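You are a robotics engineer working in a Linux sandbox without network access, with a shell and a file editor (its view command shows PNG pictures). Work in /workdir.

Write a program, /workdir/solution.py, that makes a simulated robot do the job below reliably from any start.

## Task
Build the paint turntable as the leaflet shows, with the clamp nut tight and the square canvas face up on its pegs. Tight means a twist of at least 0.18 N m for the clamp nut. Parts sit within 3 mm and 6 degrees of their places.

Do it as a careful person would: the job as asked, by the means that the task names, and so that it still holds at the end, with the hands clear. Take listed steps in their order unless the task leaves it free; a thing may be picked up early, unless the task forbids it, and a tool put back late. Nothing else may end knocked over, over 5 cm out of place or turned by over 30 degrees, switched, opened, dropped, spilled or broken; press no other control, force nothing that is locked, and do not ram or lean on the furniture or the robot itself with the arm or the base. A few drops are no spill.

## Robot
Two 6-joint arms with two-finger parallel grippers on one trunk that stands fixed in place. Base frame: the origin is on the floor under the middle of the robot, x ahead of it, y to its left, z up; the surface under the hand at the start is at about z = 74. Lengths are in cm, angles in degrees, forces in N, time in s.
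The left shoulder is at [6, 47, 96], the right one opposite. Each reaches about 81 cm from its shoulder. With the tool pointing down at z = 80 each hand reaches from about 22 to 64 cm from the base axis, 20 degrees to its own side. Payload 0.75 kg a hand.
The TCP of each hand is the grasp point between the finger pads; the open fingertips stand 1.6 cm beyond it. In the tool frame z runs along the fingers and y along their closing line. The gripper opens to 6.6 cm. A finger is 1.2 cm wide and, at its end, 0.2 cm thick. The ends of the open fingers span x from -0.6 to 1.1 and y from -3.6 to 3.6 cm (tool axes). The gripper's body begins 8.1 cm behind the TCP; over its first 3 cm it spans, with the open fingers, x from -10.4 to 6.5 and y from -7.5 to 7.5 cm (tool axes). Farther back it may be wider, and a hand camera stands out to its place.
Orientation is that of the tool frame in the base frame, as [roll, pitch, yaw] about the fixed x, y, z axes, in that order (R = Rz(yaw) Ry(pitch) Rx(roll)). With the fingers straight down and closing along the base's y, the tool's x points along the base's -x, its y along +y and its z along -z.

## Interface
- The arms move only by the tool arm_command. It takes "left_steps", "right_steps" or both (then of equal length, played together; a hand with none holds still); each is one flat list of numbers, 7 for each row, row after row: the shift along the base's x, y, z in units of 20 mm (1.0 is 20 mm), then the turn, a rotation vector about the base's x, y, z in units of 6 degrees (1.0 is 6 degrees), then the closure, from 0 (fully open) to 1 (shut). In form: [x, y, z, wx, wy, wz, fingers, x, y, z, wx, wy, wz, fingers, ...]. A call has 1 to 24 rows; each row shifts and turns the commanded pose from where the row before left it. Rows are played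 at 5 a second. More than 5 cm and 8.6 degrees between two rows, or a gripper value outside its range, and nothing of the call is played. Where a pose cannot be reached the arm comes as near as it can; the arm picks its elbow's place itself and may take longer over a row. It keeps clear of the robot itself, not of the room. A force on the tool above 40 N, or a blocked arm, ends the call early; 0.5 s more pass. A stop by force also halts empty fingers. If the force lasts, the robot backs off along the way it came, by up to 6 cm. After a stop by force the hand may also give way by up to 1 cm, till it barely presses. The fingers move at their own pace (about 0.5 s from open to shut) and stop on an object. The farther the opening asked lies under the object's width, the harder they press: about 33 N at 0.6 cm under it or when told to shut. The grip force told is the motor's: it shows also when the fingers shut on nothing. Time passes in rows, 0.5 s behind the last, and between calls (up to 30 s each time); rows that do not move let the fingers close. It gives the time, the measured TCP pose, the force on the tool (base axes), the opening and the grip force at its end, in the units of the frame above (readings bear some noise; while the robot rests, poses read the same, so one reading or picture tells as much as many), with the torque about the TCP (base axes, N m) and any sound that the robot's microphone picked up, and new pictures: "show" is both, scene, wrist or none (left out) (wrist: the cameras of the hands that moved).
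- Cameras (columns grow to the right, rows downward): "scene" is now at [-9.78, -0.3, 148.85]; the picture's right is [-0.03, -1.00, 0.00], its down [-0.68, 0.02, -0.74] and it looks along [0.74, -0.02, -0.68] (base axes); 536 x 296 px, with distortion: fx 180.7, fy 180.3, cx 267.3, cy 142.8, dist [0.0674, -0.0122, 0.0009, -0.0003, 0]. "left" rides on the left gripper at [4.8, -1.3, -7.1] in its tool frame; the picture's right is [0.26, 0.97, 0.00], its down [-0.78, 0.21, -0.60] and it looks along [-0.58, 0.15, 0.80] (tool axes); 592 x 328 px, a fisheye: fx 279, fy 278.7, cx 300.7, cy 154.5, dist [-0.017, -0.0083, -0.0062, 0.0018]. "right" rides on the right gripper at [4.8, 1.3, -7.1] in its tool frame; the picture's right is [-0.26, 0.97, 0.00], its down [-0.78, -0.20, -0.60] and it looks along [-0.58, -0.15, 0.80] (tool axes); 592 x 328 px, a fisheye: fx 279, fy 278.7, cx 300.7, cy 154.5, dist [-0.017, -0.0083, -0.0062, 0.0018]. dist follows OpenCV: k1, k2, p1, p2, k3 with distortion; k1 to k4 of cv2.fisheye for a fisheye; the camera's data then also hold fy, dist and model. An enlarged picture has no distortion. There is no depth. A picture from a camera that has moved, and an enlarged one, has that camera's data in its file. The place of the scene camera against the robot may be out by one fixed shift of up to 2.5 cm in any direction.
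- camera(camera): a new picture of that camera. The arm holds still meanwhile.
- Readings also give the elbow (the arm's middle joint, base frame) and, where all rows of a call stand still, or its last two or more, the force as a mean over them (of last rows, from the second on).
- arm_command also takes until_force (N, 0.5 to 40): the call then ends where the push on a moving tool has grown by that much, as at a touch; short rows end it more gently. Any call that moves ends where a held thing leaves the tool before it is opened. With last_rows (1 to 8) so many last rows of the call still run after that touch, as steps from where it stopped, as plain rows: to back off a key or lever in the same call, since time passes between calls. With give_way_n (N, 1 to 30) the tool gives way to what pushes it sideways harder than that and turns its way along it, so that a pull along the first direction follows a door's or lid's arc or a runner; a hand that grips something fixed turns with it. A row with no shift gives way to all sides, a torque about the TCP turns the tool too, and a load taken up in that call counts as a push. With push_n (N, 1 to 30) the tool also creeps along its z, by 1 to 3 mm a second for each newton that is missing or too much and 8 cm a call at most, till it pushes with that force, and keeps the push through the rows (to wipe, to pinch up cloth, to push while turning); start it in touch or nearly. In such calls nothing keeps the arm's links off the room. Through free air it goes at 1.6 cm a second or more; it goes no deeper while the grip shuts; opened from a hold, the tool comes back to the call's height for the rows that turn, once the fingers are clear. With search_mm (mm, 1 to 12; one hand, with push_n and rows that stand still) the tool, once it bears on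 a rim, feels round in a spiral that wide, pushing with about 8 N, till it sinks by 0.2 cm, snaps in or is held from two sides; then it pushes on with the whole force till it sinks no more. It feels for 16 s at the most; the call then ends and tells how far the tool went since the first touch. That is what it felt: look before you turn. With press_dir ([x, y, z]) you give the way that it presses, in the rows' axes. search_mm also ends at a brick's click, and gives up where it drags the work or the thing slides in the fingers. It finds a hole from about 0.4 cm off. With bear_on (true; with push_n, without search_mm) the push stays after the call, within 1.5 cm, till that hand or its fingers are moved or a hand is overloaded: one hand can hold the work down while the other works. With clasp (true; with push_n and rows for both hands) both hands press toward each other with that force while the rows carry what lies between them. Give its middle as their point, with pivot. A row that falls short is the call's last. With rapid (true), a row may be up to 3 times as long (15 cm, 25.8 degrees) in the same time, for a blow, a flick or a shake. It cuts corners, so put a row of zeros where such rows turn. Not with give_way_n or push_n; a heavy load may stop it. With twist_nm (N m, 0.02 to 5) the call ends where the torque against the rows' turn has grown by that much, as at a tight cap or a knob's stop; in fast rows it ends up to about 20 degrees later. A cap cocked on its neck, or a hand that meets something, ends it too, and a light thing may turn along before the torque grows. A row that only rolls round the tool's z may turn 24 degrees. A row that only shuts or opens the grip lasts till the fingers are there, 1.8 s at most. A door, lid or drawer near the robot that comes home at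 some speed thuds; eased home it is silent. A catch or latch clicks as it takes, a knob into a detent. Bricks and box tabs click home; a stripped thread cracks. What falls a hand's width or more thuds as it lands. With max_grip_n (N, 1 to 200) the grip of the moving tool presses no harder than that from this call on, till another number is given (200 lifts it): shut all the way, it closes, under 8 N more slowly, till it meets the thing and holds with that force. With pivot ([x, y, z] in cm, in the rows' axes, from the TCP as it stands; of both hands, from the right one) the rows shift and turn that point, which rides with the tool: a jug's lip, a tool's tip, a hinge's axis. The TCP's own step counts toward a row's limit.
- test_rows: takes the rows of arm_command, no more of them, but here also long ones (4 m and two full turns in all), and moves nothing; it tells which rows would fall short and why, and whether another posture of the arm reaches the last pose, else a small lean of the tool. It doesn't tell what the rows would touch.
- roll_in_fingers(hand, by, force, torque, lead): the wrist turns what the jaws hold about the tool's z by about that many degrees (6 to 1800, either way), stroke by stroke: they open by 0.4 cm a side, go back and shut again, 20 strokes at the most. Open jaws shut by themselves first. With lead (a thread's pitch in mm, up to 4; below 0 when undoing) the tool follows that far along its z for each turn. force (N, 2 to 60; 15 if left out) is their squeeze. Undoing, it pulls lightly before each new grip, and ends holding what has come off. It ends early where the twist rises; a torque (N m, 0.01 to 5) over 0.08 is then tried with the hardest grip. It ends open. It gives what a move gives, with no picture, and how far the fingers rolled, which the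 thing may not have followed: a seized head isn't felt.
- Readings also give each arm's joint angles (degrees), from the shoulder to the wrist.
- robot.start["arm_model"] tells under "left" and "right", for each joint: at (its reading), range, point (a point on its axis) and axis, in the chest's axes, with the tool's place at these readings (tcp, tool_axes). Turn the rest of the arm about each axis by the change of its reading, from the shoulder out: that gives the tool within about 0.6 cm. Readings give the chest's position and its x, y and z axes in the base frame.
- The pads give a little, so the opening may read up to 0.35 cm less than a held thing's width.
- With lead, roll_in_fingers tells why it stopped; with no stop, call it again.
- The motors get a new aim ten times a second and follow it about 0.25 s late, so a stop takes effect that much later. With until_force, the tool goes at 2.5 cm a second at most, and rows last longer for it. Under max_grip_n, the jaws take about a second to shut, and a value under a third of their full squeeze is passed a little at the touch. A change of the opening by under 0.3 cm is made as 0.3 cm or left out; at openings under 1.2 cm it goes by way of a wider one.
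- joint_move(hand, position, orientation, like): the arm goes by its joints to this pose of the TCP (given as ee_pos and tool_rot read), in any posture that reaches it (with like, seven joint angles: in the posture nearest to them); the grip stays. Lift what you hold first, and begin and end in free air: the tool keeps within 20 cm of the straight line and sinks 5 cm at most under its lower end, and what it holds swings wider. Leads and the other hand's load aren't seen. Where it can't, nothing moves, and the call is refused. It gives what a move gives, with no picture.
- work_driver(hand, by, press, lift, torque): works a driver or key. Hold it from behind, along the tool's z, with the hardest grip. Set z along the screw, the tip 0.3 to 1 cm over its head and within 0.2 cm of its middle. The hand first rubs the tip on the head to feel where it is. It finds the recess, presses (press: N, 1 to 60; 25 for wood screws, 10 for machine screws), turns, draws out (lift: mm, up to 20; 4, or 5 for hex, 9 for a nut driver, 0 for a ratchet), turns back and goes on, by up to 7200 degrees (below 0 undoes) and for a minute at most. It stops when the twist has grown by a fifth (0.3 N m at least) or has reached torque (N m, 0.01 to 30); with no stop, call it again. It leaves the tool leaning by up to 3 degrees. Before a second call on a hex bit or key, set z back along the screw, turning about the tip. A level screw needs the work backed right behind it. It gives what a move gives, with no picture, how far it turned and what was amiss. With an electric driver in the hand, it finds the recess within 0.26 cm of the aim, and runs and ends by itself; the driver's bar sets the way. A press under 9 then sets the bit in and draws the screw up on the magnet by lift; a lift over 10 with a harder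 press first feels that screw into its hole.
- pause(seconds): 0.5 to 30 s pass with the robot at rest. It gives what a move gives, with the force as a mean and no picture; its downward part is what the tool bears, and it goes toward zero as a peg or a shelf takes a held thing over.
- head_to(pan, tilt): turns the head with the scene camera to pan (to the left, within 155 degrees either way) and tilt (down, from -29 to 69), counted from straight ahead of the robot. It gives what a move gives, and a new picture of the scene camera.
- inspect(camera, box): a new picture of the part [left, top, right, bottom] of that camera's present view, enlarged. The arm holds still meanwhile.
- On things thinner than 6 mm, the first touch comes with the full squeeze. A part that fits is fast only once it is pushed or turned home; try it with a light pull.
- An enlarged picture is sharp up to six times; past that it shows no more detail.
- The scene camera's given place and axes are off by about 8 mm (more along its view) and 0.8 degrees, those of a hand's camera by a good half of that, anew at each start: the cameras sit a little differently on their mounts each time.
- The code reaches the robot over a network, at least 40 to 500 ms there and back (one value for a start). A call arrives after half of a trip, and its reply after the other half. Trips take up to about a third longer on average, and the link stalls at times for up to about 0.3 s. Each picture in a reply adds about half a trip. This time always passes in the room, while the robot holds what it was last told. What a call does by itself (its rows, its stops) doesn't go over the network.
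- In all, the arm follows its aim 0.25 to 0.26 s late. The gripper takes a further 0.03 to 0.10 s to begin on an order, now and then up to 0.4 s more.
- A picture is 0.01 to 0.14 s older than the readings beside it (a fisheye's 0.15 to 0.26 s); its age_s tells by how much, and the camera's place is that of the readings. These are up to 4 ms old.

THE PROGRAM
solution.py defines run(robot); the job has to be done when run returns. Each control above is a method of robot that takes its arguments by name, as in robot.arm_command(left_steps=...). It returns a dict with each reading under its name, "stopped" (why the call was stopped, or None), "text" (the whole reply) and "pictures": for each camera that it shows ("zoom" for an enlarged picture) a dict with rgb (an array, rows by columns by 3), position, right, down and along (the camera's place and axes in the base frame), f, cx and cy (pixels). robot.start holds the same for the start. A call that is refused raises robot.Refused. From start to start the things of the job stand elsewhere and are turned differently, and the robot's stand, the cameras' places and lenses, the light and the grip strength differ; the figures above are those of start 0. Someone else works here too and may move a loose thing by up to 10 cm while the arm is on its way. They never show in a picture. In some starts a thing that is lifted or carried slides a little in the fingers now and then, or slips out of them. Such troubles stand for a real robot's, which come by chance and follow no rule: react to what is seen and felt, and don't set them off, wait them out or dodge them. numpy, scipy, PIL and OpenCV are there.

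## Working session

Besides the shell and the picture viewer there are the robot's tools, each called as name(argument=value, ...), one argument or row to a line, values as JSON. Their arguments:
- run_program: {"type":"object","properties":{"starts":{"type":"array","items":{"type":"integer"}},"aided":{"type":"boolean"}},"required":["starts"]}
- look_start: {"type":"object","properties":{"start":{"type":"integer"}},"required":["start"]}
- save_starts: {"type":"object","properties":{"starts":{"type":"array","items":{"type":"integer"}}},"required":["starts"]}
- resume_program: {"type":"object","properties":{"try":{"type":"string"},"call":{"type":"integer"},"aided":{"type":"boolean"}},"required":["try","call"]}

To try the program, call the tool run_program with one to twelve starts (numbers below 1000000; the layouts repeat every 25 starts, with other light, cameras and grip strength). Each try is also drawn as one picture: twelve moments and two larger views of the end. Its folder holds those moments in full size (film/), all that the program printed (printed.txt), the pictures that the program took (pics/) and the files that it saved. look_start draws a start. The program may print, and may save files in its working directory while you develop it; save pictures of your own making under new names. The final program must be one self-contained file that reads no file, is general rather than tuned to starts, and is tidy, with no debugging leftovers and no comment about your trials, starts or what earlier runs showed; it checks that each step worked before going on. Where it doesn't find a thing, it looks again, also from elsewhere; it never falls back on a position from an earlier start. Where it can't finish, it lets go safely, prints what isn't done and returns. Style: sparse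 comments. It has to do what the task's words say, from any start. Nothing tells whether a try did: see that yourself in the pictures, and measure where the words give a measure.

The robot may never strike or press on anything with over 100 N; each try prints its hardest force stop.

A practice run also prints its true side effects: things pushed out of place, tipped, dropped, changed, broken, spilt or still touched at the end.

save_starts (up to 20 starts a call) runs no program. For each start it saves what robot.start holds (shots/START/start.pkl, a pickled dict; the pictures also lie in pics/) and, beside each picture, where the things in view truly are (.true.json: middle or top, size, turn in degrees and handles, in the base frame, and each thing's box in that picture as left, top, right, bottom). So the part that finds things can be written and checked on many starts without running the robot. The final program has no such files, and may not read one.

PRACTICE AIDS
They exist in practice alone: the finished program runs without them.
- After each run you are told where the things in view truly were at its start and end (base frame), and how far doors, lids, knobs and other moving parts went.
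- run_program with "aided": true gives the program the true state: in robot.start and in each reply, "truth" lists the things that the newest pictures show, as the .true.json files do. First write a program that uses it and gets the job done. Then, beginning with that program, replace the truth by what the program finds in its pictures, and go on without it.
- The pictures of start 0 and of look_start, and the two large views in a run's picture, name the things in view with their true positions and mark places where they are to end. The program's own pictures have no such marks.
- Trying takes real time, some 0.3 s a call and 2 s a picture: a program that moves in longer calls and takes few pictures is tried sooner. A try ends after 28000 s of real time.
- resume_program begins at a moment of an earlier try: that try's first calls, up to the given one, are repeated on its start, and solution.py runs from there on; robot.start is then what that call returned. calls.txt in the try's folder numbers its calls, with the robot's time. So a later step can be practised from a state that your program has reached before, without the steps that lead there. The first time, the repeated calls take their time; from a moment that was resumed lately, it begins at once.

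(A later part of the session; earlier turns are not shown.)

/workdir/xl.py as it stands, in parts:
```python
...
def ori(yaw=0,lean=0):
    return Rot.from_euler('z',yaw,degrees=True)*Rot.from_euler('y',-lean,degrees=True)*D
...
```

run_program(
  starts=[0],
  aided=true,
)

```text
start 0: the program ran to its end; ended at 49 s after 50 calls; force stops 0; side effects: none; picture: runs/007_start0/film.png
truly, at the start (base frame, cm): thrust bearing middle [30.4, 17.9, 75.4], turned 171.0 degrees; turntable hub middle [40.3, 24.5, 77.5], turned -90.0 degrees; turntable arm middle [51.3, 28.6, 75.5], turned -80.0 degrees; turntable arm middle [56.8, 26.0, 75.5], turned -90.0 degrees; thick washer middle [43.8, 15.3, 75.1], turned 20.0 degrees; canvas peg middle [40.2, 19.5, 77.0], turned -88.0 degrees; canvas peg middle [61.5, 31.9, 77.0], turned -167.0 degrees; canvas peg middle [48.7, 14.2, 77.0], turned -155.0 degrees; canvas peg middle [29.1, 27.6, 77.0], turned 117.0 degrees; square canvas middle [45.8, -41.6, 82.5], turned -90.0 degrees; splash wall middle [45.8, -21.9, 80.4], turned 0.0 degrees; splash wall middle [45.8, -26.4, 80.4], turned 0.0 degrees; splash wall middle [45.8, -30.9, 80.4], turned 0.0 degrees; splash wall middle [45.8, -35.4, 80.4], turned 0.0 degrees; clamp nut middle [63.6, 27.0, 75.2], turned 63.0 degrees; turntable base middle [45.8, -4.0, 77.2], turned -90.0 degrees
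truly, at the end (base frame, cm): thrust bearing middle [30.4, 17.9, 75.4], turned 171.0 degrees; turntable hub middle [40.3, 24.5, 77.5], turned -90.0 degrees; turntable arm middle [51.3, 28.6, 75.5], turned -80.0 degrees; turntable arm middle [56.8, 26.0, 75.5], turned -90.0 degrees; thick washer middle [43.8, 15.3, 75.1], turned 20.0 degrees; canvas peg middle [40.2, 19.5, 77.0], turned -88.0 degrees; canvas peg middle [61.5, 31.9, 77.0], turned -167.0 degrees; canvas peg middle [48.7, 14.2, 77.0], turned -155.0 degrees; canvas peg middle [29.1, 27.6, 77.0], turned 117.0 degrees; square canvas middle [45.8, -41.6, 82.5], turned -90.0 degrees; splash wall middle [45.8, -21.9, 80.4], turned 0.0 degrees; splash wall middle [45.8, -26.4, 80.4], turned 0.0 degrees; splash wall middle [45.8, -30.9, 80.4], turned 0.0 degrees; splash wall middle [45.8, -35.4, 80.4], turned 0.0 degrees; clamp nut middle [63.6, 27.0, 75.2], turned 63.0 degrees; turntable base middle [45.2, -4.5, 77.2], turned -89.0 degrees
ap 6.59 0.1 t 24.8 None
 right [45.8, -4.16, 86.48] [179.8, -1.0, -134.5] F [-1.6, -0.6, -0.5] T [0.04, -0.04, 0.0] gap 6.59 0.0 t 25.7 None
 right [45.93, -4.01, 86.89] [179.8, -0.4, -134.5] F [-3.3, -3.3, -1.1] T [0.08, -0.04, -0.02] gap 6.59 0.0 t 26.7 None
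 right [45.94, -3.7, 87.56] [179.8, 0.2, -134.5] F [-4.0, -4.5, -0.3] T [0.06, 0.0, 0.0] gap 6.59 0.0 t 27.6 None
 right [45.98, -3.54, 87.56] [179.8, 0.2, -134.5] F [-3.7, -3.9, -0.9] T [0.06, -0.06, 0.06] gap 6.59 0.0 t 28.5 None
 right [46.0, -3.51, 87.61] [179.8, 0.2, -134.5] F [-3.5, -4.3, 0.4] T [0.04, -0.01, 0.01] gap 6.59 0.0 t 29.4 None
 right [45.91, -3.52, 86.94] [179.8, -0.5, -133.8] F [0.0, 0.4, 0.3] T [0.03, 0.07, 0.04] gap 6.59 0.0 t 30.5 None
 right [45.9, -3.51, 86.95] [179.8, -0.5, -133.8] F [-0.6, 0.1, -0.9] T [-0.01, 0.03, 0.03] gap 6.59 0.0 t 31.4 None
 right [45.87, -3.49, 86.96] [179.7, -0.5, -133.1] F [1.9, 1.0, -0.1] T [-0.05, -0.02, 0.01] gap 6.59 0.0 t 32.3 None
 right [45.63, -4.08, 83.71] [-179.9, -0.5, -134.7] F [2.5, 2.6, -0.8] T [-0.06, 0.03, 0.0] gap 3.31 0.0 t 34.4 None
 right [45.69, -4.07, 79.19] [-179.9, 0.1, -135.3] F [-1.3, -3.2, 0.4] T [0.05, -0.04, -0.02] gap 3.31 0.1 t 36.4 None
 right [45.73, -4.12, 79.16] [-179.8, 0.0, -135.3] F [-1.6, -1.5, 3.0] T [-0.18, -0.22, -0.01] gap 1.17 33.4 t 38.1 None
 right [45.72, -4.13, 79.17] [-179.8, 0.6, -135.7] F [7.4, 8.1, 6.4] T [-0.31, -0.14, -0.06] gap 1.17 33.5 t 39.5 None
   T turntable base [45.8, -4.0, 77.2] -90.0 0
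 right [45.69, -4.15, 79.17] [-179.9, 1.2, -135.7] F [11.4, 10.9, 3.0] T [-0.29, -0.19, -0.07] gap 1.21 33.2 t 40.8 None
   T turntable base [45.8, -4.0, 77.2] -90.0 0
 right [45.51, -4.28, 79.16] [-179.9, 1.4, -135.7] F [12.8, 11.3, 3.1] T [-0.13, -0.38, 0.04] gap 1.21 32.4 t 42.0 None
   T turntable base [45.6, -4.2, 77.2] -90.0 0
 right [45.18, -4.56, 79.18] [-179.8, 1.1, -135.7] F [11.1, 7.8, 4.0] T [-0.08, -0.21, 0.03] gap 1.17 33.0 t 43.3 None
   T turntable base [45.3, -4.4, 77.2] -89.0 0
 right [45.08, -4.62, 79.16] [-179.8, 1.5, -136.1] F [14.0, 11.2, 3.0] T [-0.2, -0.25, -0.02] gap 1.17 33.4 t 44.5 None
   T turntable base [45.2, -4.5, 77.2] -89.0 0
 right [43.31, -4.07, 78.64] [-179.7, -0.2, -134.8] F [1.8, 1.9, 0.0] T [0.0, -0.05, 0.0] gap 4.56 0.1 t 46.6 None
 right [43.3, -4.08, 78.63] [-179.7, -0.2, -134.8] F [0.7, 1.1, -0.3] T [0.02, 0.0, 0.02] gap 4.56 0.1 t 47.7 None
 right [43.08, -4.42, 85.05] [-179.8, -2.0, -135.1] F [-0.7, 0.4, -1.3] T [0.04, -0.06, -0.01] gap 4.56 0.0 t 49.0 None
```

```bash
cd /workdir; d=$(ls -d runs/* | tail -1); head -32 $d/printed.txt
```

```text
 left [30.25, 39.9, 108.17] [-179.7, -0.2, -179.7] F [2.1, 0.0, 0.6] T [-0.03, -0.08, 0.04] gap 6.59 0.1 t 2.8 None
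 right [45.88, -4.03, 87.97] [179.7, 0.1, -134.7] F [0.9, 1.2, 0.4] T [-0.01, 0.09, -0.03] gap 6.59 0.1 t 6.1 None
 right [45.91, -4.01, 87.95] [179.7, 0.1, -134.7] F [-1.9, -1.5, -0.9] T [0.0, 0.0, 0.0] gap 6.59 0.0 t 7.0 None
 right [45.94, -3.98, 88.08] [179.7, 0.2, -134.6] F [-4.7, -4.5, -0.6] T [0.08, -0.03, -0.01] gap 6.59 0.1 t 7.9 None
 right [45.95, -3.97, 88.06] [179.7, 0.2, -134.6] F [-4.1, -5.3, -0.6] T [0.08, -0.05, 0.0] gap 6.59 0.0 t 8.9 None
 right [45.97, -3.96, 88.12] [179.7, 0.2, -134.6] F [-5.5, -4.1, -0.8] T [0.06, -0.06, 0.02] gap 6.59 0.1 t 9.8 None
 right [45.99, -3.94, 88.09] [179.7, 0.2, -134.6] F [-4.0, -4.3, -0.2] T [0.07, -0.04, 0.02] gap 6.59 0.0 t 10.7 None
 right [45.98, -3.95, 88.12] [179.7, 0.2, -134.6] F [-4.0, -5.1, -0.6] T [0.06, -0.04, 0.0] gap 6.59 0.1 t 11.7 None
 right [46.02, -3.87, 88.06] [179.7, 0.2, -134.5] F [-4.9, -4.8, -0.1] T [0.07, -0.04, -0.02] gap 6.59 0.1 t 12.6 None
 right [46.02, -3.87, 88.06] [179.7, 0.2, -134.5] F [-4.0, -5.3, 0.2] T [0.08, -0.04, 0.01] gap 6.59 0.2 t 13.5 None
 right [46.03, -3.87, 88.07] [179.7, 0.2, -134.5] F [-4.1, -4.9, -1.0] T [0.08, -0.04, -0.04] gap 6.59 0.0 t 14.4 None
 right [46.04, -3.87, 88.07] [179.7, 0.2, -134.5] F [-2.9, -3.3, -1.4] T [0.09, -0.02, 0.0] gap 6.59 0.1 t 15.3 None
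 right [46.04, -3.91, 87.8] [179.7, 0.1, -134.5] F [2.1, 1.8, 1.3] T [-0.04, 0.06, -0.01] gap 6.59 0.0 t 16.3 None
 right [45.99, -3.95, 87.72] [179.7, -0.1, -134.5] F [2.1, 2.7, 1.2] T [-0.05, 0.08, 0.01] gap 6.59 0.2 t 17.2 None
 right [45.99, -3.95, 87.63] [179.7, -0.2, -134.5] F [3.4, 3.4, 0.5] T [-0.03, 0.05, -0.01] gap 6.59 0.1 t 18.1 None
 right [46.0, -3.95, 87.62] [179.7, -0.2, -134.5] F [-1.7, -0.4, -0.1] T [0.07, 0.0, -0.01] gap 6.59 0.1 t 19.1 None
 right [45.88, -4.1, 87.18] [179.8, -0.7, -134.5] F [4.5, 3.6, 0.2] T [-0.04, 0.09, 0.0] gap 6.59 0.1 t 20.0 None
 right [45.88, -4.1, 87.18] [179.8, -0.7, -134.5] F [1.4, 1.5, 0.1] T [-0.06, 0.04, 0.02] gap 6.59 0.0 t 20.9 None
 right [45.85, -4.11, 86.84] [179.8, -0.8, -134.5] F [3.3, 2.4, -0.7] T [0.0, 0.03, -0.01] gap 6.59 0.1 t 22.0 None
 right [45.8, -4.16, 86.61] [179.8, -1.0, -134.5] F [2.4, 2.2, -0.3] T [-0.02, 0.04, 0.01] gap 6.59 0.1 t 22.9 None
 right [45.81, -4.15, 86.64] [179.8, -0.9, -134.5] F [2.5, 2.4, -1.4] T [0.0, 0.02, 0.03] gap 6.59 0.0 t 23.9 None
 right [45.79, -4.18, 86.44] [179.8, -1.0, -134.5] F [5.0, 6.4, -0.5] T [-0.06, 0.08, 0.01] gap 6.59 0.1 t 24.8 None
 right [45.8, -4.16, 86.48] [179.8, -1.0, -134.5] F [-1.6, -0.6, -0.5] T [0.04, -0.04, 0.0] gap 6.59 0.0 t 25.7 None
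 right [45.93, -4.01, 86.89] [179.8, -0.4, -134.5] F [-3.3, -3.3, -1.1] T [0.08, -0.04, -0.02] gap 6.59 0.0 t 26.7 None
 right [45.94, -3.7, 87.56] [179.8, 0.2, -134.5] F [-4.0, -4.5, -0.3] T [0.06, 0.0, 0.0] gap 6.59 0.0 t 27.6 None
 right [45.98, -3.54, 87.56] [179.8, 0.2, -134.5] F [-3.7, -3.9, -0.9] T [0.06, -0.06, 0.06] gap 6.59 0.0 t 28.5 None
 right [46.0, -3.51, 87.61] [179.8, 0.2, -134.5] F [-3.5, -4.3, 0.4] T [0.04, -0.01, 0.01] gap 6.59 0.0 t 29.4 None
 right [45.91, -3.52, 86.94] [179.8, -0.5, -133.8] F [0.0, 0.4, 0.3] T [0.03, 0.07, 0.04] gap 6.59 0.0 t 30.5 None
 right [45.9, -3.51, 86.95] [179.8, -0.5, -133.8] F [-0.6, 0.1, -0.9] T [-0.01, 0.03, 0.03] gap 6.59 0.0 t 31.4 None
 right [45.87, -3.49, 86.96] [179.7, -0.5, -133.1] F [1.9, 1.0, -0.1] T [-0.05, -0.02, 0.01] gap 6.59 0.0 t 32.3 None
 right [45.63, -4.08, 83.71] [-179.9, -0.5, -134.7] F [2.5, 2.6, -0.8] T [-0.06, 0.03, 0.0] gap 3.31 0.0 t 34.4 None
 right [45.69, -4.07, 79.19] [-179.9, 0.1, -135.3] F [-1.3, -3.2, 0.4] T [0.05, -0.04, -0.02] gap 3.31 0.1 t 36.4 None
```

```bash
cd /workdir
cat runs/005_start7/pics/007_right.json; echo; cat runs/005_start7/pics/008_zoom.json; echo; cat runs/005_start7/pics/020_zoom.json; echo; cat runs/005_start7/pics/029_zoom.json; echo
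cat > kin.py <<'EOF'
import numpy as np
from scipy.spatial.transform import Rotation as Rot
import pickle
if __name__=='__main__':
    for s in (0,1,11):
        st=pickle.load(open(f'shots/{s}/start.pkl','rb'))
        for h in ('left','right'):
            m=st['arm_model'][h]
            # bring to zero angles
            P=np.array(m['point'],float); A=np.array(m['axis'],float); t=np.array(m['tcp']); T=np.array(m['tool_axes']).T
            for i in range(7):
                if not A[i].any(): continue
                R=Rot.from_rotvec(-np.radians(m['at'][i])*A[i]/np.linalg.norm(A[i])).as_matrix()
                for j in range(i+1,7):
                    P[j]=P[i]+R@(P[j]-P[i]); A[j]=R@A[j]
                t=P[i]+R@(t-P[i]); T=R@T
            print(s,h); print(np.round(np.c_[P,A],2).tolist()); print(np.round(t,2),np.round(T,3).tolist())
EOF
python3 kin.py
```

```text
{"position": [31.72, -49.58, 107.13], "right": [-0.5039, 0.8637, 0.0044], "down": [0.6941, 0.402, 0.5971], "along": [0.5139, 0.304, -0.8021], "f": 279.0, "cx": 300.7, "cy": 154.5, "fy": 278.7, "dist": [-0.017, -0.0083, -0.0062, 0.0018], "model": "fisheye", "age_s": 0.204}
{"position": [31.72, -49.58, 107.13], "right": [-0.5039, 0.8637, 0.0044], "down": [0.6941, 0.402, 0.5971], "along": [0.5139, 0.304, -0.8022], "f": 360.9, "cx": 287.4, "cy": 272.0, "age_s": 0.211}
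{"position": [28.52, -19.44, 88.89], "right": [-0.4946, 0.8691, -0.0018], "down": [0.6986, 0.3989, 0.594], "along": [0.517, 0.2926, -0.8044], "f": 692.9, "cx": 298.1, "cy": 465.0, "age_s": 0.214}
{"position": [-10.31, -0.78, 148.08], "right": [-0.0746, -0.9972, 0.0], "down": [-0.7262, 0.0543, -0.6854], "along": [0.6834, -0.0511, -0.7282], "f": 757.6, "cx": 226.8, "cy": 139.5, "age_s": 0.028}
0 left
[[6.0, 47.0, -4.8, 0.0, 0.0, -1.0], [6.0, 47.0, 0.0, 0.0, 1.0, 0.0], [6.0, 47.0, 0.0, 0.0, 0.0, 0.0], [11.96, 47.0, 30.0, 0.0, 1.0, -0.0], [11.96, 47.0, 50.0, -0.0, 0.0, -1.0], [11.96, 46.99, 60.0, 0.0, 1.0, -0.0], [11.96, 47.0, 70.47, 0.0, -0.0, -1.0]]
[11.95 47.   79.97] [[1.0, 0.001, -0.001], [-0.001, 1.0, 0.0], [0.001, -0.0, 1.0]]
0 right
[[6.0, -47.0, -4.8, 0.0, 0.0, 1.0], [6.0, -47.0, 0.0, -0.0, 1.0, 0.0], [6.0, -47.0, 0.0, 0.0, 0.0, 0.0], [11.95, -47.0, 30.0, -0.0, 1.0, 0.0], [11.95, -47.0, 50.0, -0.0, -0.0, 1.0], [11.96, -47.01, 60.0, 0.0, 1.0, 0.0], [11.95, -47.0, 70.47, 0.0, 0.0, 1.0]]
[ 11.95 -47.01  79.98] [[1.0, -0.001, -0.001], [0.001, 1.0, 0.0], [0.001, 0.0, 1.0]]
1 left
[[6.0, 47.0, -4.81, 0.0, 0.0, -1.0], [6.0, 47.0, 0.0, 0.0, 1.0, 0.0], [6.0, 47.0, 0.0, 0.0, 0.0, 0.0], [11.96, 47.0, 30.0, 0.0, 1.0, 0.0], [11.95, 47.0, 49.99, 0.0, -0.0, -1.0], [11.95, 47.0, 60.0, -0.0, 1.0, -0.0], [11.95, 47.0, 70.47, 0.0, -0.0, -1.0]]
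[11.95 47.   79.97] [[1.0, 0.001, -0.001], [-0.001, 1.0, 0.0], [0.001, 0.0, 1.0]]
1 right
[[6.0, -47.0, -4.8, 0.0, 0.0, 1.0], [6.0, -47.0, -0.0, 0.0, 1.0, 0.0], [6.0, -47.0, -0.0, 0.0, 0.0, 0.0], [11.95, -47.0, 30.0, 0.0, 1.0, -0.0], [11.95, -47.0, 50.0, -0.0, 0.0, 1.0], [11.95, -47.0, 60.0, -0.0, 1.0, -0.0], [11.95, -47.0, 70.47, -0.0, 0.0, 1.0]]
[ 11.95 -47.    79.97] [[1.0, -0.001, -0.001], [0.001, 1.0, 0.0], [0.001, -0.0, 1.0]]
11 left
[[6.0, 47.0, -4.8, 0.0, 0.0, -1.0], [6.0, 47.0, -0.0, -0.0, 1.0, 0.0], [6.0, 47.0, -0.0, 0.0, 0.0, 0.0], [11.95, 47.0, 30.0, -0.0, 1.0, 0.0], [11.95, 46.99, 50.0, -0.0, -0.0, -1.0], [11.94, 46.99, 60.0, -0.0, 1.0, 0.0], [11.94, 47.0, 70.47, -0.0, 0.0, -1.0]]
[11.94 46.99 79.98] [[1.0, 0.001, -0.001], [-0.001, 1.0, -0.0], [0.001, 0.0, 1.0]]
11 right
[[6.0, -47.0, -4.81, 0.0, 0.0, 1.0], [6.0, -47.0, 0.0, 0.0, 1.0, 0.0], [6.0, -47.0, 0.0, 0.0, 0.0, 0.0], [11.95, -47.0, 30.0, 0.0, 1.0, 0.0], [11.95, -47.0, 50.0, 0.0, 0.0, 1.0], [11.95, -47.0, 60.0, 0.0, 1.0, -0.0], [11.95, -47.0, 70.47, 0.0, 0.0, 1.0]]
[ 11.94 -47.    79.98] [[1.0, -0.001, -0.001], [0.001, 1.0, 0.0], [0.001, -0.0, 1.0]]
```

```bash
cd /workdir; cat > kin.py <<'EOF'
import numpy as np
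from scipy.spatial.transform import Rotation as Rot
SH={'left':np.array([6,47,96.]),'right':np.array([6,-47,96.])}
UP=np.array([5.955,0,30.0]); FORE=30.0; TOOL=19.98
def Rz(a): c,s=np.cos(a),np.sin(a); return np.array([[c,-s,0],[s,c,0],[0,0,1.]])
def Ry(a): c,s=np.cos(a),np.sin(a); return np.array([[c,0,s],[0,1.,0],[-s,0,c]])
def fk(h,q,full=False):
    R1=Rz(q[0]); R2=R1@Ry(q[1]); e=SH[h]+R2@UP; R3=R2@Ry(q[2]); w=e+R3[:,2]*FORE
    R4=R3@Rz(q[3]); R5=R4@Ry(q[4]); R=R5@Rz(q[5]); p=w+R[:,2]*TOOL
    if full: return p,R,np.array([SH[h],SH[h],e,w,w,w]),np.array([[0,0,1.],R1[:,1],R1[:,1],R3[:,2],R4[:,1],R5[:,2]])
    return p,R
def ik(h,p,R):
    w=p-R[:,2]*TOOL-SH[h]; a1=np.arctan2(w[1],w[0]); d=np.linalg.norm(w); u=np.linalg.norm(UP); b=np.arctan2(UP[0],UP[2])
    el=np.arccos(np.clip((d*d-u*u-FORE**2)/(2*u*FORE),-1,1))
    a2=np.arctan2(np.hypot(w[0],w[1]),w[2])-np.arctan2(FORE*np.sin(el),u+FORE*np.cos(el))-b
    a3=el+b
    M=(Rz(a1)@Ry(a2+a3)).T@R
    return np.array([a1,a2,a3,np.arctan2(M[1,2],M[0,2]),np.arccos(np.clip(M[2,2],-1,1)),np.arctan2(M[2,1],-M[2,0])])
def qread(r,h):
    q=np.radians(np.delete(r[h+'_joint angles'],2)); s=-1 if h=='left' else 1
    return q*np.array([s,1,1,s,1,s])
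EOF
cat > solution.py <<'EOF'
import sys; sys.path.insert(0,'/workdir')
from xl import *
import kin
def run(robot):
    st={'r':robot.start}; log=[]; pics=[]
    cmd={h:[np.array(robot.start[h+'_ee_pos']),Rot.from_euler('xyz',robot.start[h+'_tool_rot'],degrees=True)] for h in SH}
    g={'left':0,'right':0}
    def go(h,p,R,step=3,hold=0,tag=''):
        d=np.array(p)-cmd[h][0]; w=(R*cmd[h][1].inv()).as_rotvec(degrees=True)
        n=int(max(1,np.ceil(np.linalg.norm(d)/step),np.ceil(np.linalg.norm(w)/8)))
        r=robot.arm_command(**{h+'_steps':[float(v) for v in list(d/n/2)+list(w/n/6)+[g[h]]]*n+[0,0,0,0,0,0,g[h]]*hold})
        cmd[h]=[np.array(p,float),R]; st['r']=r
        log.append(dict(h=h,tag=tag,p=cmd[h][0],R=R.as_matrix(),r={k:v for k,v in r.items() if k not in('pictures','text','truth')}))
        if r['stopped']: print('stopped',r['stopped'])
    def snap(h,box=None,tag=''):
        r=robot.inspect(camera=h,box=box) if box else robot.camera(camera=h)
        pics.append(dict(h=h,tag=tag,g=g[h],pic=r['pictures']['zoom' if box else h],r=log[-1]['r'],cmd=(log[-1]['p'],log[-1]['R'])))
    b=[t for t in robot.start['truth'] if t['name'].startswith('turntable b')][0]['centre']
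    B=np.array([b[0],b[1],0])
    rng=np.random.default_rng(int(b[0]))
    for h,o in (('right','left'),('left','right')):
        s=1 if h=='left' else -1
        go(o,[25,-s*45,110],D); go(h,[30,s*20,105],D)
        for gg in (0,0.3,0.6,1):
            g[h]=gg; go(h,cmd[h][0],cmd[h][1],hold=5); snap(h,tag='finger'); snap(h,[136,0,464,328],tag='finger')
        g[h]=0
        k=0
        while k<14:
            p=B+[rng.uniform(-18,6),s*rng.uniform(-4,12),rng.uniform(92,102)]
            a=np.degrees(np.arctan2(*(p-SH[h])[1::-1]))
            R=ori(rng.uniform(-20,20)+a*rng.uniform(0,1),rng.uniform(-10,30))
            w=p-R.as_matrix()[:,2]*20-SH[h]
            if np.linalg.norm(w)>58.5: continue
            k+=1; go(h,p,R,hold=2,tag='far'); snap(h,tag='base')
        for p0 in (B+[-6,s*6,94],np.array([30,s*30,95])):
            R0=ori(-s*30,15); go(h,p0,R0,hold=2,tag='far')
            q=kin.ik(h,p0,R0.as_matrix())
            for i in range(25):
                qq=q+np.radians(rng.uniform(-1,1,6)*[0.8,0.8,1.2,2,2,2])
                p,R=kin.fk(h,qq); go(h,p,Rot.from_matrix(R),tag='small',hold=int(rng.integers(2))*3)
                if i<6 and p0[2]==94: snap(h,tag='base')
    pickle.dump(dict(log=log,pics=pics,base=b),open('data.pkl','wb'))
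EOF
```

```text
(no output)
```

run_program(
  starts=[0,3,4,1],
  aided=true,
)

```text
start 0: the program ran to its end; ended at 235 s after 200 calls; force stops 0; side effects: none; picture: runs/008_start0/film.png
truly, at the start (base frame, cm): thrust bearing middle [30.4, 17.9, 75.4], turned 171.0 degrees; turntable hub middle [40.3, 24.5, 77.5], turned -90.0 degrees; turntable arm middle [51.3, 28.6, 75.5], turned -80.0 degrees; turntable arm middle [56.8, 26.0, 75.5], turned -90.0 degrees; thick washer middle [43.8, 15.3, 75.1], turned 20.0 degrees; canvas peg middle [40.2, 19.5, 77.0], turned -88.0 degrees; canvas peg middle [61.5, 31.9, 77.0], turned -167.0 degrees; canvas peg middle [48.7, 14.2, 77.0], turned -155.0 degrees; canvas peg middle [29.1, 27.6, 77.0], turned 117.0 degrees; square canvas middle [45.8, -41.6, 82.5], turned -90.0 degrees; splash wall middle [45.8, -21.9, 80.4], turned 0.0 degrees; splash wall middle [45.8, -26.4, 80.4], turned 0.0 degrees; splash wall middle [45.8, -30.9, 80.4], turned 0.0 degrees; splash wall middle [45.8, -35.4, 80.4], turned 0.0 degrees; clamp nut middle [63.6, 27.0, 75.2], turned 63.0 degrees; turntable base middle [45.8, -4.0, 77.2], turned -90.0 degrees
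truly, at the end (base frame, cm): thrust bearing middle [30.4, 17.9, 75.4], turned 171.0 degrees; turntable hub middle [40.3, 24.5, 77.5], turned -90.0 degrees; turntable arm middle [51.3, 28.6, 75.5], turned -80.0 degrees; turntable arm middle [56.8, 26.0, 75.5], turned -90.0 degrees; thick washer middle [43.8, 15.3, 75.1], turned 20.0 degrees; canvas peg middle [40.2, 19.5, 77.0], turned -88.0 degrees; canvas peg middle [61.5, 31.9, 77.0], turned -167.0 degrees; canvas peg middle [48.7, 14.2, 77.0], turned -155.0 degrees; canvas peg middle [29.1, 27.6, 77.0], turned 117.0 degrees; square canvas middle [45.8, -41.6, 82.5], turned -90.0 degrees; splash wall middle [45.8, -21.9, 80.4], turned 0.0 degrees; splash wall middle [45.8, -26.4, 80.4], turned 0.0 degrees; splash wall middle [45.8, -30.9, 80.4], turned 0.0 degrees; splash wall middle [45.8, -35.4, 80.4], turned 0.0 degrees; clamp nut middle [63.6, 27.0, 75.2], turned 63.0 degrees; turntable base middle [45.8, -4.0, 77.2], turned -90.0 degrees

start 3: the program ran to its end; ended at 210 s after 200 calls; force stops 0; side effects: none; picture: runs/008_start3/film.png
truly, at the start (base frame, cm): thrust bearing middle [35.3, 16.0, 75.4], turned -90.0 degrees; turntable hub middle [23.9, 36.0, 77.5], turned -177.0 degrees; turntable arm middle [43.0, 21.5, 75.5], turned 108.0 degrees; turntable arm middle [54.5, 32.8, 75.5], turned -115.0 degrees; thick washer middle [23.0, 12.8, 74.8], turned -106.0 degrees; canvas peg middle [42.7, 34.5, 77.0], turned -121.0 degrees; canvas peg middle [28.5, 16.5, 77.0], turned 93.0 degrees; canvas peg middle [36.4, 29.8, 77.0], turned 82.0 degrees; canvas peg middle [39.7, 43.4, 75.1], turned 169.0 degrees; square canvas middle [40.8, -41.6, 82.5], turned -90.0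 degrees; splash wall middle [40.8, -21.9, 80.4], turned 0.0 degrees; splash wall middle [40.8, -26.4, 80.4], turned 0.0 degrees; splash wall middle [40.8, -30.9, 80.4], turned 0.0 degrees; splash wall middle [40.8, -35.4, 80.4], turned 0.0 degrees; clamp nut middle [54.8, 18.9, 75.5], turned 147.0 degrees; turntable base middle [40.8, -4.0, 77.2], turned -90.0 degrees
truly, at the end (base frame, cm): thrust bearing middle [35.3, 16.0, 75.4], turned -90.0 degrees; turntable hub middle [23.9, 36.0, 77.5], turned -177.0 degrees; turntable arm middle [43.0, 21.5, 75.5], turned 108.0 degrees; turntable arm middle [54.5, 32.8, 75.5], turned -115.0 degrees; thick washer middle [23.0, 12.8, 74.8], turned -106.0 degrees; canvas peg middle [42.7, 34.5, 77.0], turned -121.0 degrees; canvas peg middle [28.5, 16.5, 77.0], turned 93.0 degrees; canvas peg middle [36.4, 29.8, 77.0], turned 82.0 degrees; canvas peg middle [39.7, 43.4, 75.1], turned 169.0 degrees; square canvas middle [40.8, -41.6, 82.5], turned -90.0 degrees; splash wall middle [40.8, -21.9, 80.4], turned 0.0 degrees; splash wall middle [40.8, -26.4, 80.4], turned 0.0 degrees; splash wall middle [40.8, -30.9, 80.4], turned 0.0 degrees; splash wall middle [40.8, -35.4, 80.4], turned 0.0 degrees; clamp nut middle [54.8, 18.9, 75.5], turned 147.0 degrees; turntable base middle [40.8, -4.0, 77.2], turned -90.0 degrees

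start 4: the program ran to its end; ended at 247 s after 200 calls; force stops 0; side effects: none; picture: runs/008_start4/film.png
truly, at the start (base frame, cm): thrust bearing middle [43.4, 22.2, 75.4], turned 140.0 degrees; turntable hub middle [38.6, 33.3, 77.5], turned 143.0 degrees; turntable arm middle [54.8, 26.0, 75.5], turned -90.0 degrees; turntable arm middle [63.7, 33.1, 75.5], turned -66.0 degrees; thick washer middle [52.0, 13.7, 75.1], turned -66.0 degrees; canvas peg middle [50.8, 24.4, 77.0], turned 8.0 degrees; canvas peg middle [64.5, 21.2, 77.0], turned 9.0 degrees; canvas peg middle [48.0, 37.2, 77.0], turned 156.0 degrees; canvas peg middle [32.9, 16.2, 76.1], turned -88.0 degrees; square canvas middle [50.8, -41.6, 82.5], turned -90.0 degrees; splash wall middle [50.8, -22.2, 80.4], turned 0.0 degrees; splash wall middle [50.8, -26.7, 80.4], turned 0.0 degrees; splash wall middle [50.8, -31.2, 80.4], turned 0.0 degrees; splash wall middle [50.8, -35.7, 80.4], turned 0.0 degrees; clamp nut middle [32.1, 24.8, 74.6], turned -61.0 degrees; turntable base middle [50.8, -4.0, 77.2], turned -90.0 degrees
truly, at the end (base frame, cm): thrust bearing middle [43.4, 22.2, 75.4], turned 140.0 degrees; turntable hub middle [38.6, 33.3, 77.5], turned 143.0 degrees; turntable arm middle [54.8, 26.0, 75.5], turned -90.0 degrees; turntable arm middle [63.7, 33.1, 75.5], turned -66.0 degrees; thick washer middle [52.0, 13.7, 75.1], turned -66.0 degrees; canvas peg middle [50.8, 24.4, 77.0], turned 8.0 degrees; canvas peg middle [64.5, 21.2, 77.0], turned 9.0 degrees; canvas peg middle [48.0, 37.2, 77.0], turned 156.0 degrees; canvas peg middle [32.9, 16.2, 76.1], turned -88.0 degrees; square canvas middle [50.8, -41.6, 82.5], turned -90.0 degrees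; splash wall middle [50.8, -22.2, 80.4], turned 0.0 degrees; splash wall middle [50.8, -26.7, 80.4], turned 0.0 degrees; splash wall middle [50.8, -31.2, 80.4], turned 0.0 degrees; splash wall middle [50.8, -35.7, 80.4], turned 0.0 degrees; clamp nut middle [32.1, 24.8, 74.6], turned -61.0 degrees; turntable base middle [50.8, -4.0, 77.2], turned -90.0 degrees

start 1: the program ran to its end; ended at 225 s after 200 calls; force stops 0; side effects: none; picture: runs/008_start1/film.png
truly, at the start (base frame, cm): thrust bearing middle [62.1, 14.4, 75.4], turned 18.0 degrees; turntable hub middle [58.9, 21.7, 77.5], turned 7.0 degrees; turntable arm middle [49.8, 21.0, 75.5], turned -90.0 degrees; turntable arm middle [44.6, 34.4, 75.4], turned 94.0 degrees; thick washer middle [28.9, 30.3, 75.1], turned -35.0 degrees; canvas peg middle [45.5, 14.0, 77.0], turned 177.0 degrees; canvas peg middle [54.3, 34.5, 77.0], turned -84.0 degrees; canvas peg middle [28.2, 13.2, 76.1], turned 51.0 degrees; canvas peg middle [33.9, 9.9, 77.0], turned -141.0 degrees; square canvas middle [45.8, -46.5, 82.5], turned -90.0 degrees; splash wall middle [45.8, -26.8, 80.4], turned 0.0 degrees; splash wall middle [45.8, -31.3, 80.4], turned 0.0 degrees; splash wall middle [45.8, -35.8, 80.4], turned 0.0 degrees; splash wall middle [45.8, -40.3, 80.4], turned 0.0 degrees; clamp nut middle [28.3, 35.6, 75.3], turned -15.0 degrees; turntable base middle [45.8, -9.0, 77.2], turned -90.0 degrees
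truly, at the end (base frame, cm): thrust bearing middle [62.1, 14.4, 75.4], turned 18.0 degrees; turntable hub middle [58.9, 21.7, 77.5], turned 7.0 degrees; turntable arm middle [49.8, 21.0, 75.5], turned -90.0 degrees; turntable arm middle [44.6, 34.4, 75.4], turned 94.0 degrees; thick washer middle [28.9, 30.3, 75.1], turned -35.0 degrees; canvas peg middle [45.5, 14.0, 77.0], turned 177.0 degrees; canvas peg middle [54.3, 34.5, 77.0], turned -84.0 degrees; canvas peg middle [28.2, 13.2, 76.1], turned 51.0 degrees; canvas peg middle [33.9, 9.9, 77.0], turned -141.0 degrees; square canvas middle [45.8, -46.5, 82.5], turned -90.0 degrees; splash wall middle [45.8, -26.8, 80.4], turned 0.0 degrees; splash wall middle [45.8, -31.3, 80.4], turned 0.0 degrees; splash wall middle [45.8, -35.8, 80.4], turned 0.0 degrees; splash wall middle [45.8, -40.3, 80.4], turned 0.0 degrees; clamp nut middle [28.3, 35.6, 75.3], turned -15.0 degrees
```

```bash
cd /workdir; ls runs
```

```text
002_start0
003_start0
005_start7
006_start3
007_start0
008_start0
008_start1
008_start3
008_start4
```

```bash
cd /workdir; cat > tmp/fr.py <<'EOF'
import sys; sys.path.insert(0,'/workdir')
import pickle, numpy as np, kin, cv2
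from scipy.spatial.transform import Rotation as Rot
np.set_printoptions(precision=2,suppress=True,linewidth=200)
W=np.full((4*200,6*250,3),255,np.uint8)
cols=[(255,0,0),(0,160,0),(0,0,255),(0,0,0)]
for si,s in enumerate((0,1,3,4)):
    D=pickle.load(open(f'runs/008_start{s}/data.pkl','rb'))
    for hi,h in enumerate(('right','left')):
        L=[l for l in D['log'] if l['h']==h]
        prev=None; rows=[]
        for l in L:
            r=l['r']; qm=kin.ik(h,np.array(r[h+'_ee_pos']),Rot.from_euler('xyz',r[h+'_tool_rot'],degrees=True).as_matrix())
            qc=kin.ik(h,l['p'],l['R'])
            if prev is not None and l['tag'] in('small','far'): rows.append((l['tag']=='far',np.degrees(qc-prev),np.degrees(qc-qm),np.degrees(qm-prev),np.degrees(qm-kin.qread(r,h))))
            prev=qm
        far=np.array([r[0] for r in rows]); a=np.array([r[1] for r in rows]); e=np.array([r[2] for r in rows]); mv=np.array([r[3] for r in rows])
        d=[];o=[];sd=[]
        for j in range(6):
            m=(np.abs(mv[:,j])>0.15)&~far
            A=np.c_[np.sign(mv[m,j]),np.ones(m.sum())]; x=np.linalg.lstsq(A,e[m,j],rcond=None)[0]; d.append(x[0]); o.append(x[1]); sd.append((e[m,j]-A@x).std())
            for k in range(len(a)):
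                cv2.circle(W,(int(j*250+125+np.clip(a[k,j],-3,3)*40),int((hi+2*(si//2))*200+100-e[k,j]*90)),2,cols[si%2*2+int(far[k])],-1)
        print(s,h,'dead',np.array(d),'off',np.array(o),'sd',np.array(sd))
for j in range(6):
    for i in range(4):
        cv2.line(W,(j*250,i*200+100),(j*250+250,i*200+100),(200,200,200)); cv2.line(W,(j*250+125,i*200),(j*250+125,i*200+200),(200,200,200))
cv2.imwrite('tmp/m.png',W)
EOF
python3 tmp/fr.py
```

```text
0 right dead [0.17 0.44 0.35 0.17 0.18 0.14] off [ 0.37  0.34  0.05 -1.05 -0.53  0.97] sd [0.23 0.38 0.27 0.31 0.43 0.48]
0 left dead [0.1  0.32 0.25 0.12 0.16 0.16] off [-0.26  0.66 -0.34  1.01 -0.28 -0.78] sd [0.14 0.28 0.54 0.32 0.69 0.42]
1 right dead [0.09 0.38 0.45 0.24 0.19 0.2 ] off [ 0.36  0.35 -0.09 -1.   -0.57  0.91] sd [0.2  0.42 0.29 0.16 0.39 0.28]
1 left dead [0.07 0.02 0.2  0.21 0.09 0.12] off [-0.2   0.04 -0.22  0.85 -0.13 -0.76] sd [0.17 0.62 0.41 0.32 0.57 0.45]
3 right dead [0.07 0.31 0.3  0.18 0.15 0.08] off [ 0.44  0.45 -0.36 -0.94 -0.29  1.  ] sd [0.18 0.22 0.37 0.26 0.48 0.29]
3 left dead [ 0.12  0.56  0.14  0.19  0.28 -0.04] off [-0.32  0.33 -0.25  0.88 -0.35 -0.81] sd [0.26 0.35 0.58 0.44 0.71 0.5 ]
4 right dead [0.12 0.32 0.47 0.22 0.24 0.03] off [ 0.53  0.61 -0.57 -1.07 -0.16  1.03] sd [0.29 0.21 0.36 0.32 0.54 0.56]
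4 left dead [0.1  0.34 0.26 0.12 0.24 0.05] off [-0.49  0.3  -0.28  1.09 -0.22 -1.11] sd [0.28 0.2  0.48 0.39 0.58 0.62]
```

View /workdir/tmp/m.png

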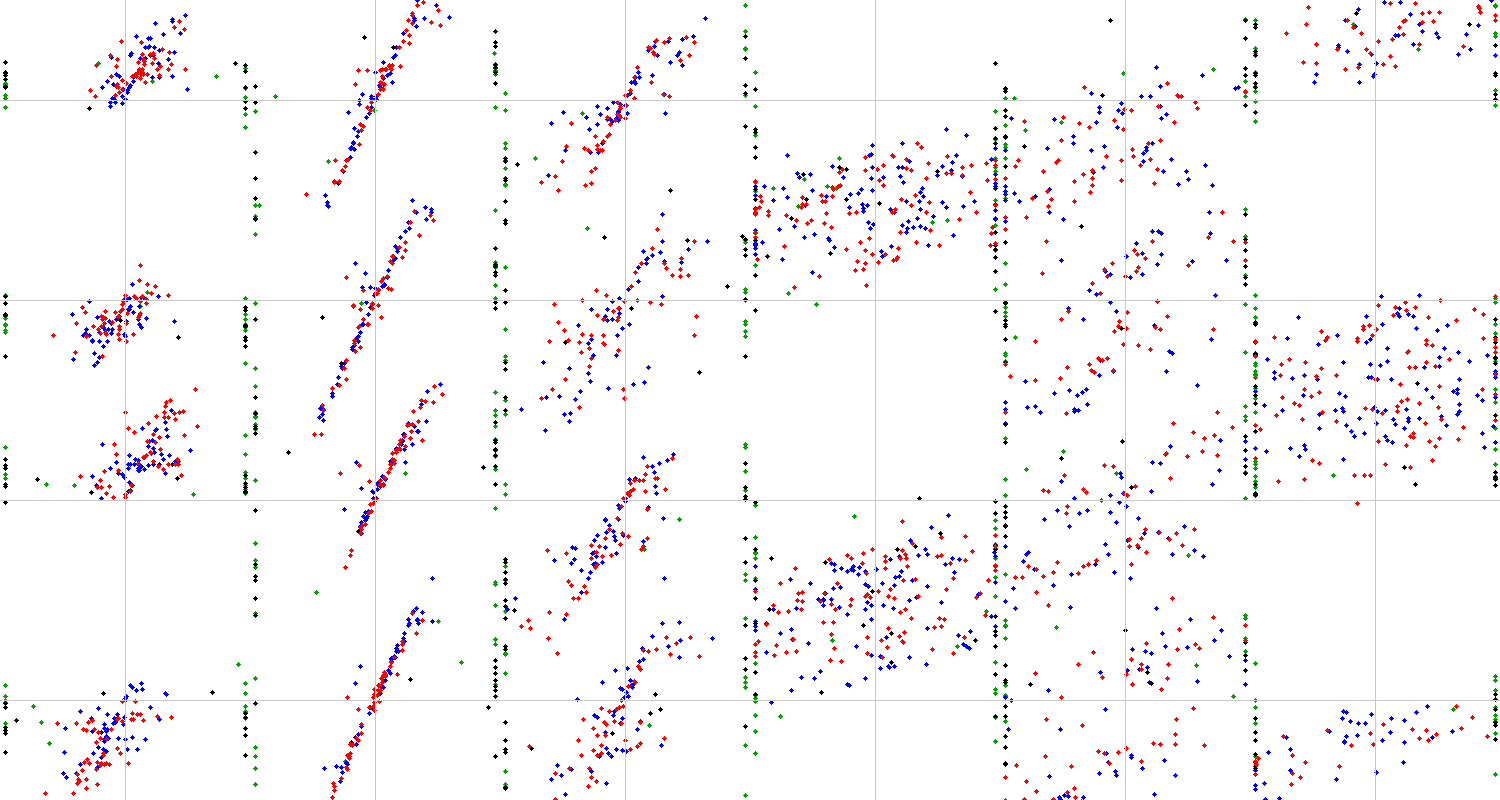

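```bash
cd /workdir; cat > tmp/fr2.py <<'EOF'
import sys; sys.path.insert(0,'/workdir')
import pickle, numpy as np, kin, cv2
from scipy.spatial.transform import Rotation as Rot
np.set_printoptions(precision=2,suppress=True,linewidth=200)
D=pickle.load(open(f'runs/008_start0/data.pkl','rb')); h='right'
st=pickle.load(open('shots/0/start.pkl','rb'))
R0=Rot.from_euler('xyz',st[h+'_tool_rot'],degrees=True).as_matrix(); Rd=np.diag([-1,1,-1.])
prev=None;pc=None
for l in [l for l in D['log'] if l['h']==h][:48]:
    r=l['r']; Rm=Rot.from_euler('xyz',r[h+'_tool_rot'],degrees=True).as_matrix(); pm=np.array(r[h+'_ee_pos'])
    Rc=l['R']@R0.T@Rd
    qm=kin.ik(h,pm,Rm); qc=kin.ik(h,l['p'],Rc)
    if prev is not None: print(l['tag'][:1],'e',l['p']-pm,Rot.from_matrix(Rc@Rm.T).as_rotvec(degrees=True),'eq',np.degrees(qc-qm),'mv',np.round(np.degrees(qm-prev),1))
    prev=qm
EOF
python3 tmp/fr2.py | tail -40
```

```text
f e [0.17 0.32 0.31] [ 1.09 -0.85 -0.37] eq [ 0.13 -0.16  0.1  -0.33 -1.24  0.8 ] mv [ 3.9  8.  -9.3 -4.1 -2.8  6.8]
f e [0.17 0.12 0.24] [ 0.94 -0.37 -0.55] eq [-0.09 -0.13 -0.14 -0.12 -0.43  0.79] mv [ 16.4   2.5   0.5 -20.8  14.9  57.1]
f e [ 0.07 -0.15  0.7 ] [ 1.56 -1.11 -0.19] eq [-0.2  -1.57  1.26 -0.12 -1.6   0.28] mv [-13.4 -18.7  33.3  20.3 -22.  -48.1]
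f e [0.12 0.3  0.14] [ 0.81 -0.71 -0.14] eq [ 0.15 -0.06  0.07 -0.31 -0.96  0.72] mv [-6.9  4.  -7.6 -7.6 -0.3 12.7]
f e [ 0.08  0.05 -0.01] [ 0.59 -0.38  0.08] eq [-0.05 -0.46  0.8   0.02 -1.04 -0.17] mv [  8.   16.5 -39.1  18.5  46.6 -19.7]
f e [ 0.08 -0.15  0.64] [ 1.34 -1.57  0.03] eq [-0.11 -1.86  1.61 -0.22 -1.81 -0.12] mv [ -7.8  -9.4  30.   -0.9 -17.7 -18.8]
f e [0.12 0.02 0.09] [ 1.02 -0.61 -0.51] eq [-0.02 -0.51  0.85 -0.47 -1.29  1.05] mv [ 18.1  -2.5  -0.9 -18.7 -16.7  52.3]
f e [-0.1   0.02  0.06] [ 0.76 -0.34  0.02] eq [ 0.03 -0.72  1.04  0.21 -1.13  0.01] mv [-13.3   0.1  -8.2  16.5  19.2 -22.3]
f e [0.13 0.04 0.17] [ 0.69 -0.89 -0.07] eq [-0.04 -0.7   1.   -0.07 -1.42  0.07] mv [ -9.8  11.6 -15.4  -0.2  -1.3 -17.4]
f e [ 0.38 -0.02  0.12] [ 0.88 -0.61 -0.39] eq [-0.33 -0.46  0.65 -0.   -1.25  0.16] mv [13.6  5.2 -3.5 -3.   1.9 34.6]
f e [ 0.01 -0.19  0.73] [ 1.12 -0.92 -0.25] eq [-0.18 -1.57  0.99  0.02 -0.87  0.06] mv [ -4.5 -18.1  27.2   4.8  -2.2 -58.4]
f e [-0.05  0.02  0.58] [ 0.86 -1.   -0.35] eq [ 0.18 -1.1   0.8  -0.42 -0.96  0.76] mv [ -1.1  -0.5   6.4  -5.2 -22.7  29.7]
s e [0.17 0.3  0.81] [ 1.18 -1.5   0.17] eq [ 0.22 -0.9   0.17 -0.53 -1.12  0.33] mv [ 0.6 -0.1 -0.3 -1.4 -0.   0.3]
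s e [ 0.1  -0.16  0.79] [ 1.34 -1.23 -0.2 ] eq [-0.19 -1.58  1.24 -0.13 -1.47  0.18] mv [-0.8 -0.   0.3  1.4 -0.9 -0.6]
s e [0.19 0.12 0.66] [ 1.31 -1.08 -0.08] eq [-0.09 -0.95  0.48  0.   -1.23  0.08] mv [-0.  -0.1 -0.4  0.5  1.2 -0.8]
s e [0.05 0.34 0.6 ] [ 1.44 -1.26 -0.19] eq [ 0.27 -0.88  0.56 -0.23 -1.56  0.63] mv [ 0.2 -0.1 -0.   1.1 -0.8 -0.1]
s e [-0.05 -0.28  0.46] [ 0.47 -0.84 -0.34] eq [-0.02 -1.22  1.15 -0.5  -0.79  0.57] mv [ 0.   0.   0.7 -3.1  1.7  1.8]
s e [ 0.13 -0.16  0.33] [ 1.   -0.75 -0.59] eq [-0.24 -0.95  1.03 -0.04 -1.31  0.45] mv [-0.2 -0.1  0.4  2.7 -1.5  0.8]
s e [0.03 0.14 0.63] [ 1.06 -1.23  0.1 ] eq [ 0.18 -1.05  0.69 -0.38 -1.22  0.31] mv [ 0.4  0.  -0.  -1.3  0.1 -1.5]
s e [0.26 0.01 0.95] [ 1.52 -1.28 -0.55] eq [-0.2  -1.35  0.55 -0.11 -1.16  0.46] mv [ 0.   0.  -0.2  1.6  1.   1.6]
s e [0.19 0.19 0.22] [ 0.75 -0.87  0.05] eq [ 0.04 -0.29  0.2  -0.25 -1.04  0.14] mv [ 0.4 -0.  -0.9 -1.1  0.6 -0.4]
s e [ 0.17 -0.29  0.29] [ 0.5  -1.02 -0.19] eq [-0.18 -0.96  1.11 -0.58 -1.17  0.29] mv [-0.1 -0.1  1.1 -0.6 -0.  -1.5]
s e [ 0.23 -0.23 -0.08] [ 0.4  -0.64 -0.11] eq [-0.31 -0.41  0.92 -0.28 -1.24  0.01] mv [-0.3  0.   0.  -1.   1.1 -0.3]
s e [0.26 0.11 0.53] [ 1.31 -1.15 -0.48] eq [-0.11 -0.83  0.5  -0.18 -1.36  0.57] mv [-0.2 -0.  -0.1  0.7  0.1  0.3]
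s e [0.29 0.21 0.19] [ 0.94 -0.99 -0.3 ] eq [-0.01 -0.25  0.22 -0.24 -1.31  0.43] mv [-0.6  0.  -0.5  2.4 -0.5 -0.1]
s e [0.23 0.07 0.97] [ 1.73 -1.55 -0.29] eq [-0.1  -1.47  0.81 -0.22 -1.64  0.37] mv [ 1.4 -0.2  0.  -0.8 -2.9  0.9]
s e [ 0.16 -0.07 -0.14] [ 0.3  -0.52 -0.26] eq [-0.09 -0.11  0.58 -0.36 -1.    0.41] mv [-0.7  0.1  1.2 -2.7 -0.9 -0.2]
s e [0.28 0.13 0.44] [ 1.12 -0.54 -0.52] eq [-0.24 -0.38 -0.06  0.25 -0.75  0.27] mv [-0.3  0.  -1.1  2.1  0.4  1.8]
s e [ 0.05 -0.02  0.17] [ 0.57 -0.75 -0.24] eq [ 0.04 -0.57  0.73 -0.37 -1.04  0.52] mv [-0.4  0.  -0.3 -1.8  0.4 -1.3]
s e [-0.13  0.01 -0.09] [ 0.51 -0.16 -0.19] eq [ 0.06 -0.37  0.83  0.15 -0.94  0.26] mv [0.9 0.  0.9 2.7 2.7 1.6]
s e [ 0.23 -0.17  0.43] [ 0.7  -1.24 -0.06] eq [-0.14 -0.96  0.93 -0.63 -1.28  0.25] mv [-0.   0.   0.1 -2.3 -2.6 -1.2]
s e [0.15 0.29 0.22] [ 1.   -0.72  0.21] eq [ 0.02 -0.25  0.17  0.1  -1.16 -0.12] mv [-0.  -0.  -0.1  0.4 -0.6 -0.6]
s e [ 0.31 -0.1   1.12] [ 1.45 -1.42 -0.58] eq [-0.26 -1.56  0.52 -0.29 -0.95  0.5 ] mv [-0.  -0.1  0.1  0.1  2.6  0.4]
s e [0.32 0.13 0.04] [ 1.02 -0.86 -0.04] eq [-0.21 -0.22  0.5  -0.01 -1.62 -0.04] mv [-0.3  0.2 -1.6  0.5 -1.4 -0.3]
s e [0.02 0.02 0.16] [ 0.82 -0.54  0.1 ] eq [-0.07 -0.61  0.82  0.15 -1.2  -0.14] mv [-0.  -0.   0.1  1.2 -0.5 -1.7]
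s e [0.12 0.19 1.33] [ 1.77 -1.43 -0.09] eq [ 0.03 -1.61  0.3  -0.04 -0.95  0.22] mv [ 0.6  0.  -0.1 -1.6  0.7  3. ]
s e [ 0.1  -0.19  0.03] [ 0.74 -0.75 -0.01] eq [-0.22 -0.77  1.34 -0.13 -1.63 -0.03] mv [-0.3 -0.1  0.1 -0.3 -0.3 -1.7]
f e [ 0.   -0.32 -0.3 ] [ 0.43 -0.44 -0.27] eq [-0.62 -0.47  1.16  0.2  -1.3  -0.41] mv [-13.  -38.9  45.6   4.1  -7.1 -14. ]
s e [ 0.33 -0.05  0.19] [ 0.77 -1.07 -0.52] eq [-0.43 -0.47  0.27 -0.04 -1.12  0.1 ] mv [-0.  -0.5 -0.   2.2  1.2 -1.4]
s e [ 0.5  -0.02  0.17] [ 0.65 -1.64 -0.13] eq [-0.35 -0.33  0.32 -0.52 -1.7   0.05] mv [-0.3 -0.4  0.1 -2.9 -2.5 -0.9]
```

```bash
cd /workdir
python3 - <<'EOF'
import pickle,cv2,numpy as np
from tools.mont import mont
D=pickle.load(open('runs/008_start0/data.pkl','rb'))
ims=[]
for p in D['pics']:
    if p['tag']=='finger' and p['h']=='left' and p['g'] in (0,0.6):
        im=p['pic']['rgb'][...,::-1]; print(p['g'],p['r']['left_finger_gap'],im.shape,p['pic']['f'],p['pic']['cx'],p['pic']['cy'])
        im=(255*(im/255.)**0.6).astype(np.uint8)
        ims.append(np.ascontiguousarray(im))
a=np.vstack([ims[0],ims[2]]); a=cv2.resize(a,None,fx=2.4,fy=2.4,interpolation=cv2.INTER_CUBIC)
cv2.imwrite('tmp/m.png',a)
EOF
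```

```text
0 6.59 (328, 592, 3) 279.0 300.7 154.5
0 6.59 (592, 592, 3) 361.1 297.6 272.2
0.6 2.61 (328, 592, 3) 279.0 300.7 154.5
0.6 2.61 (592, 592, 3) 361.1 297.6 272.2
```

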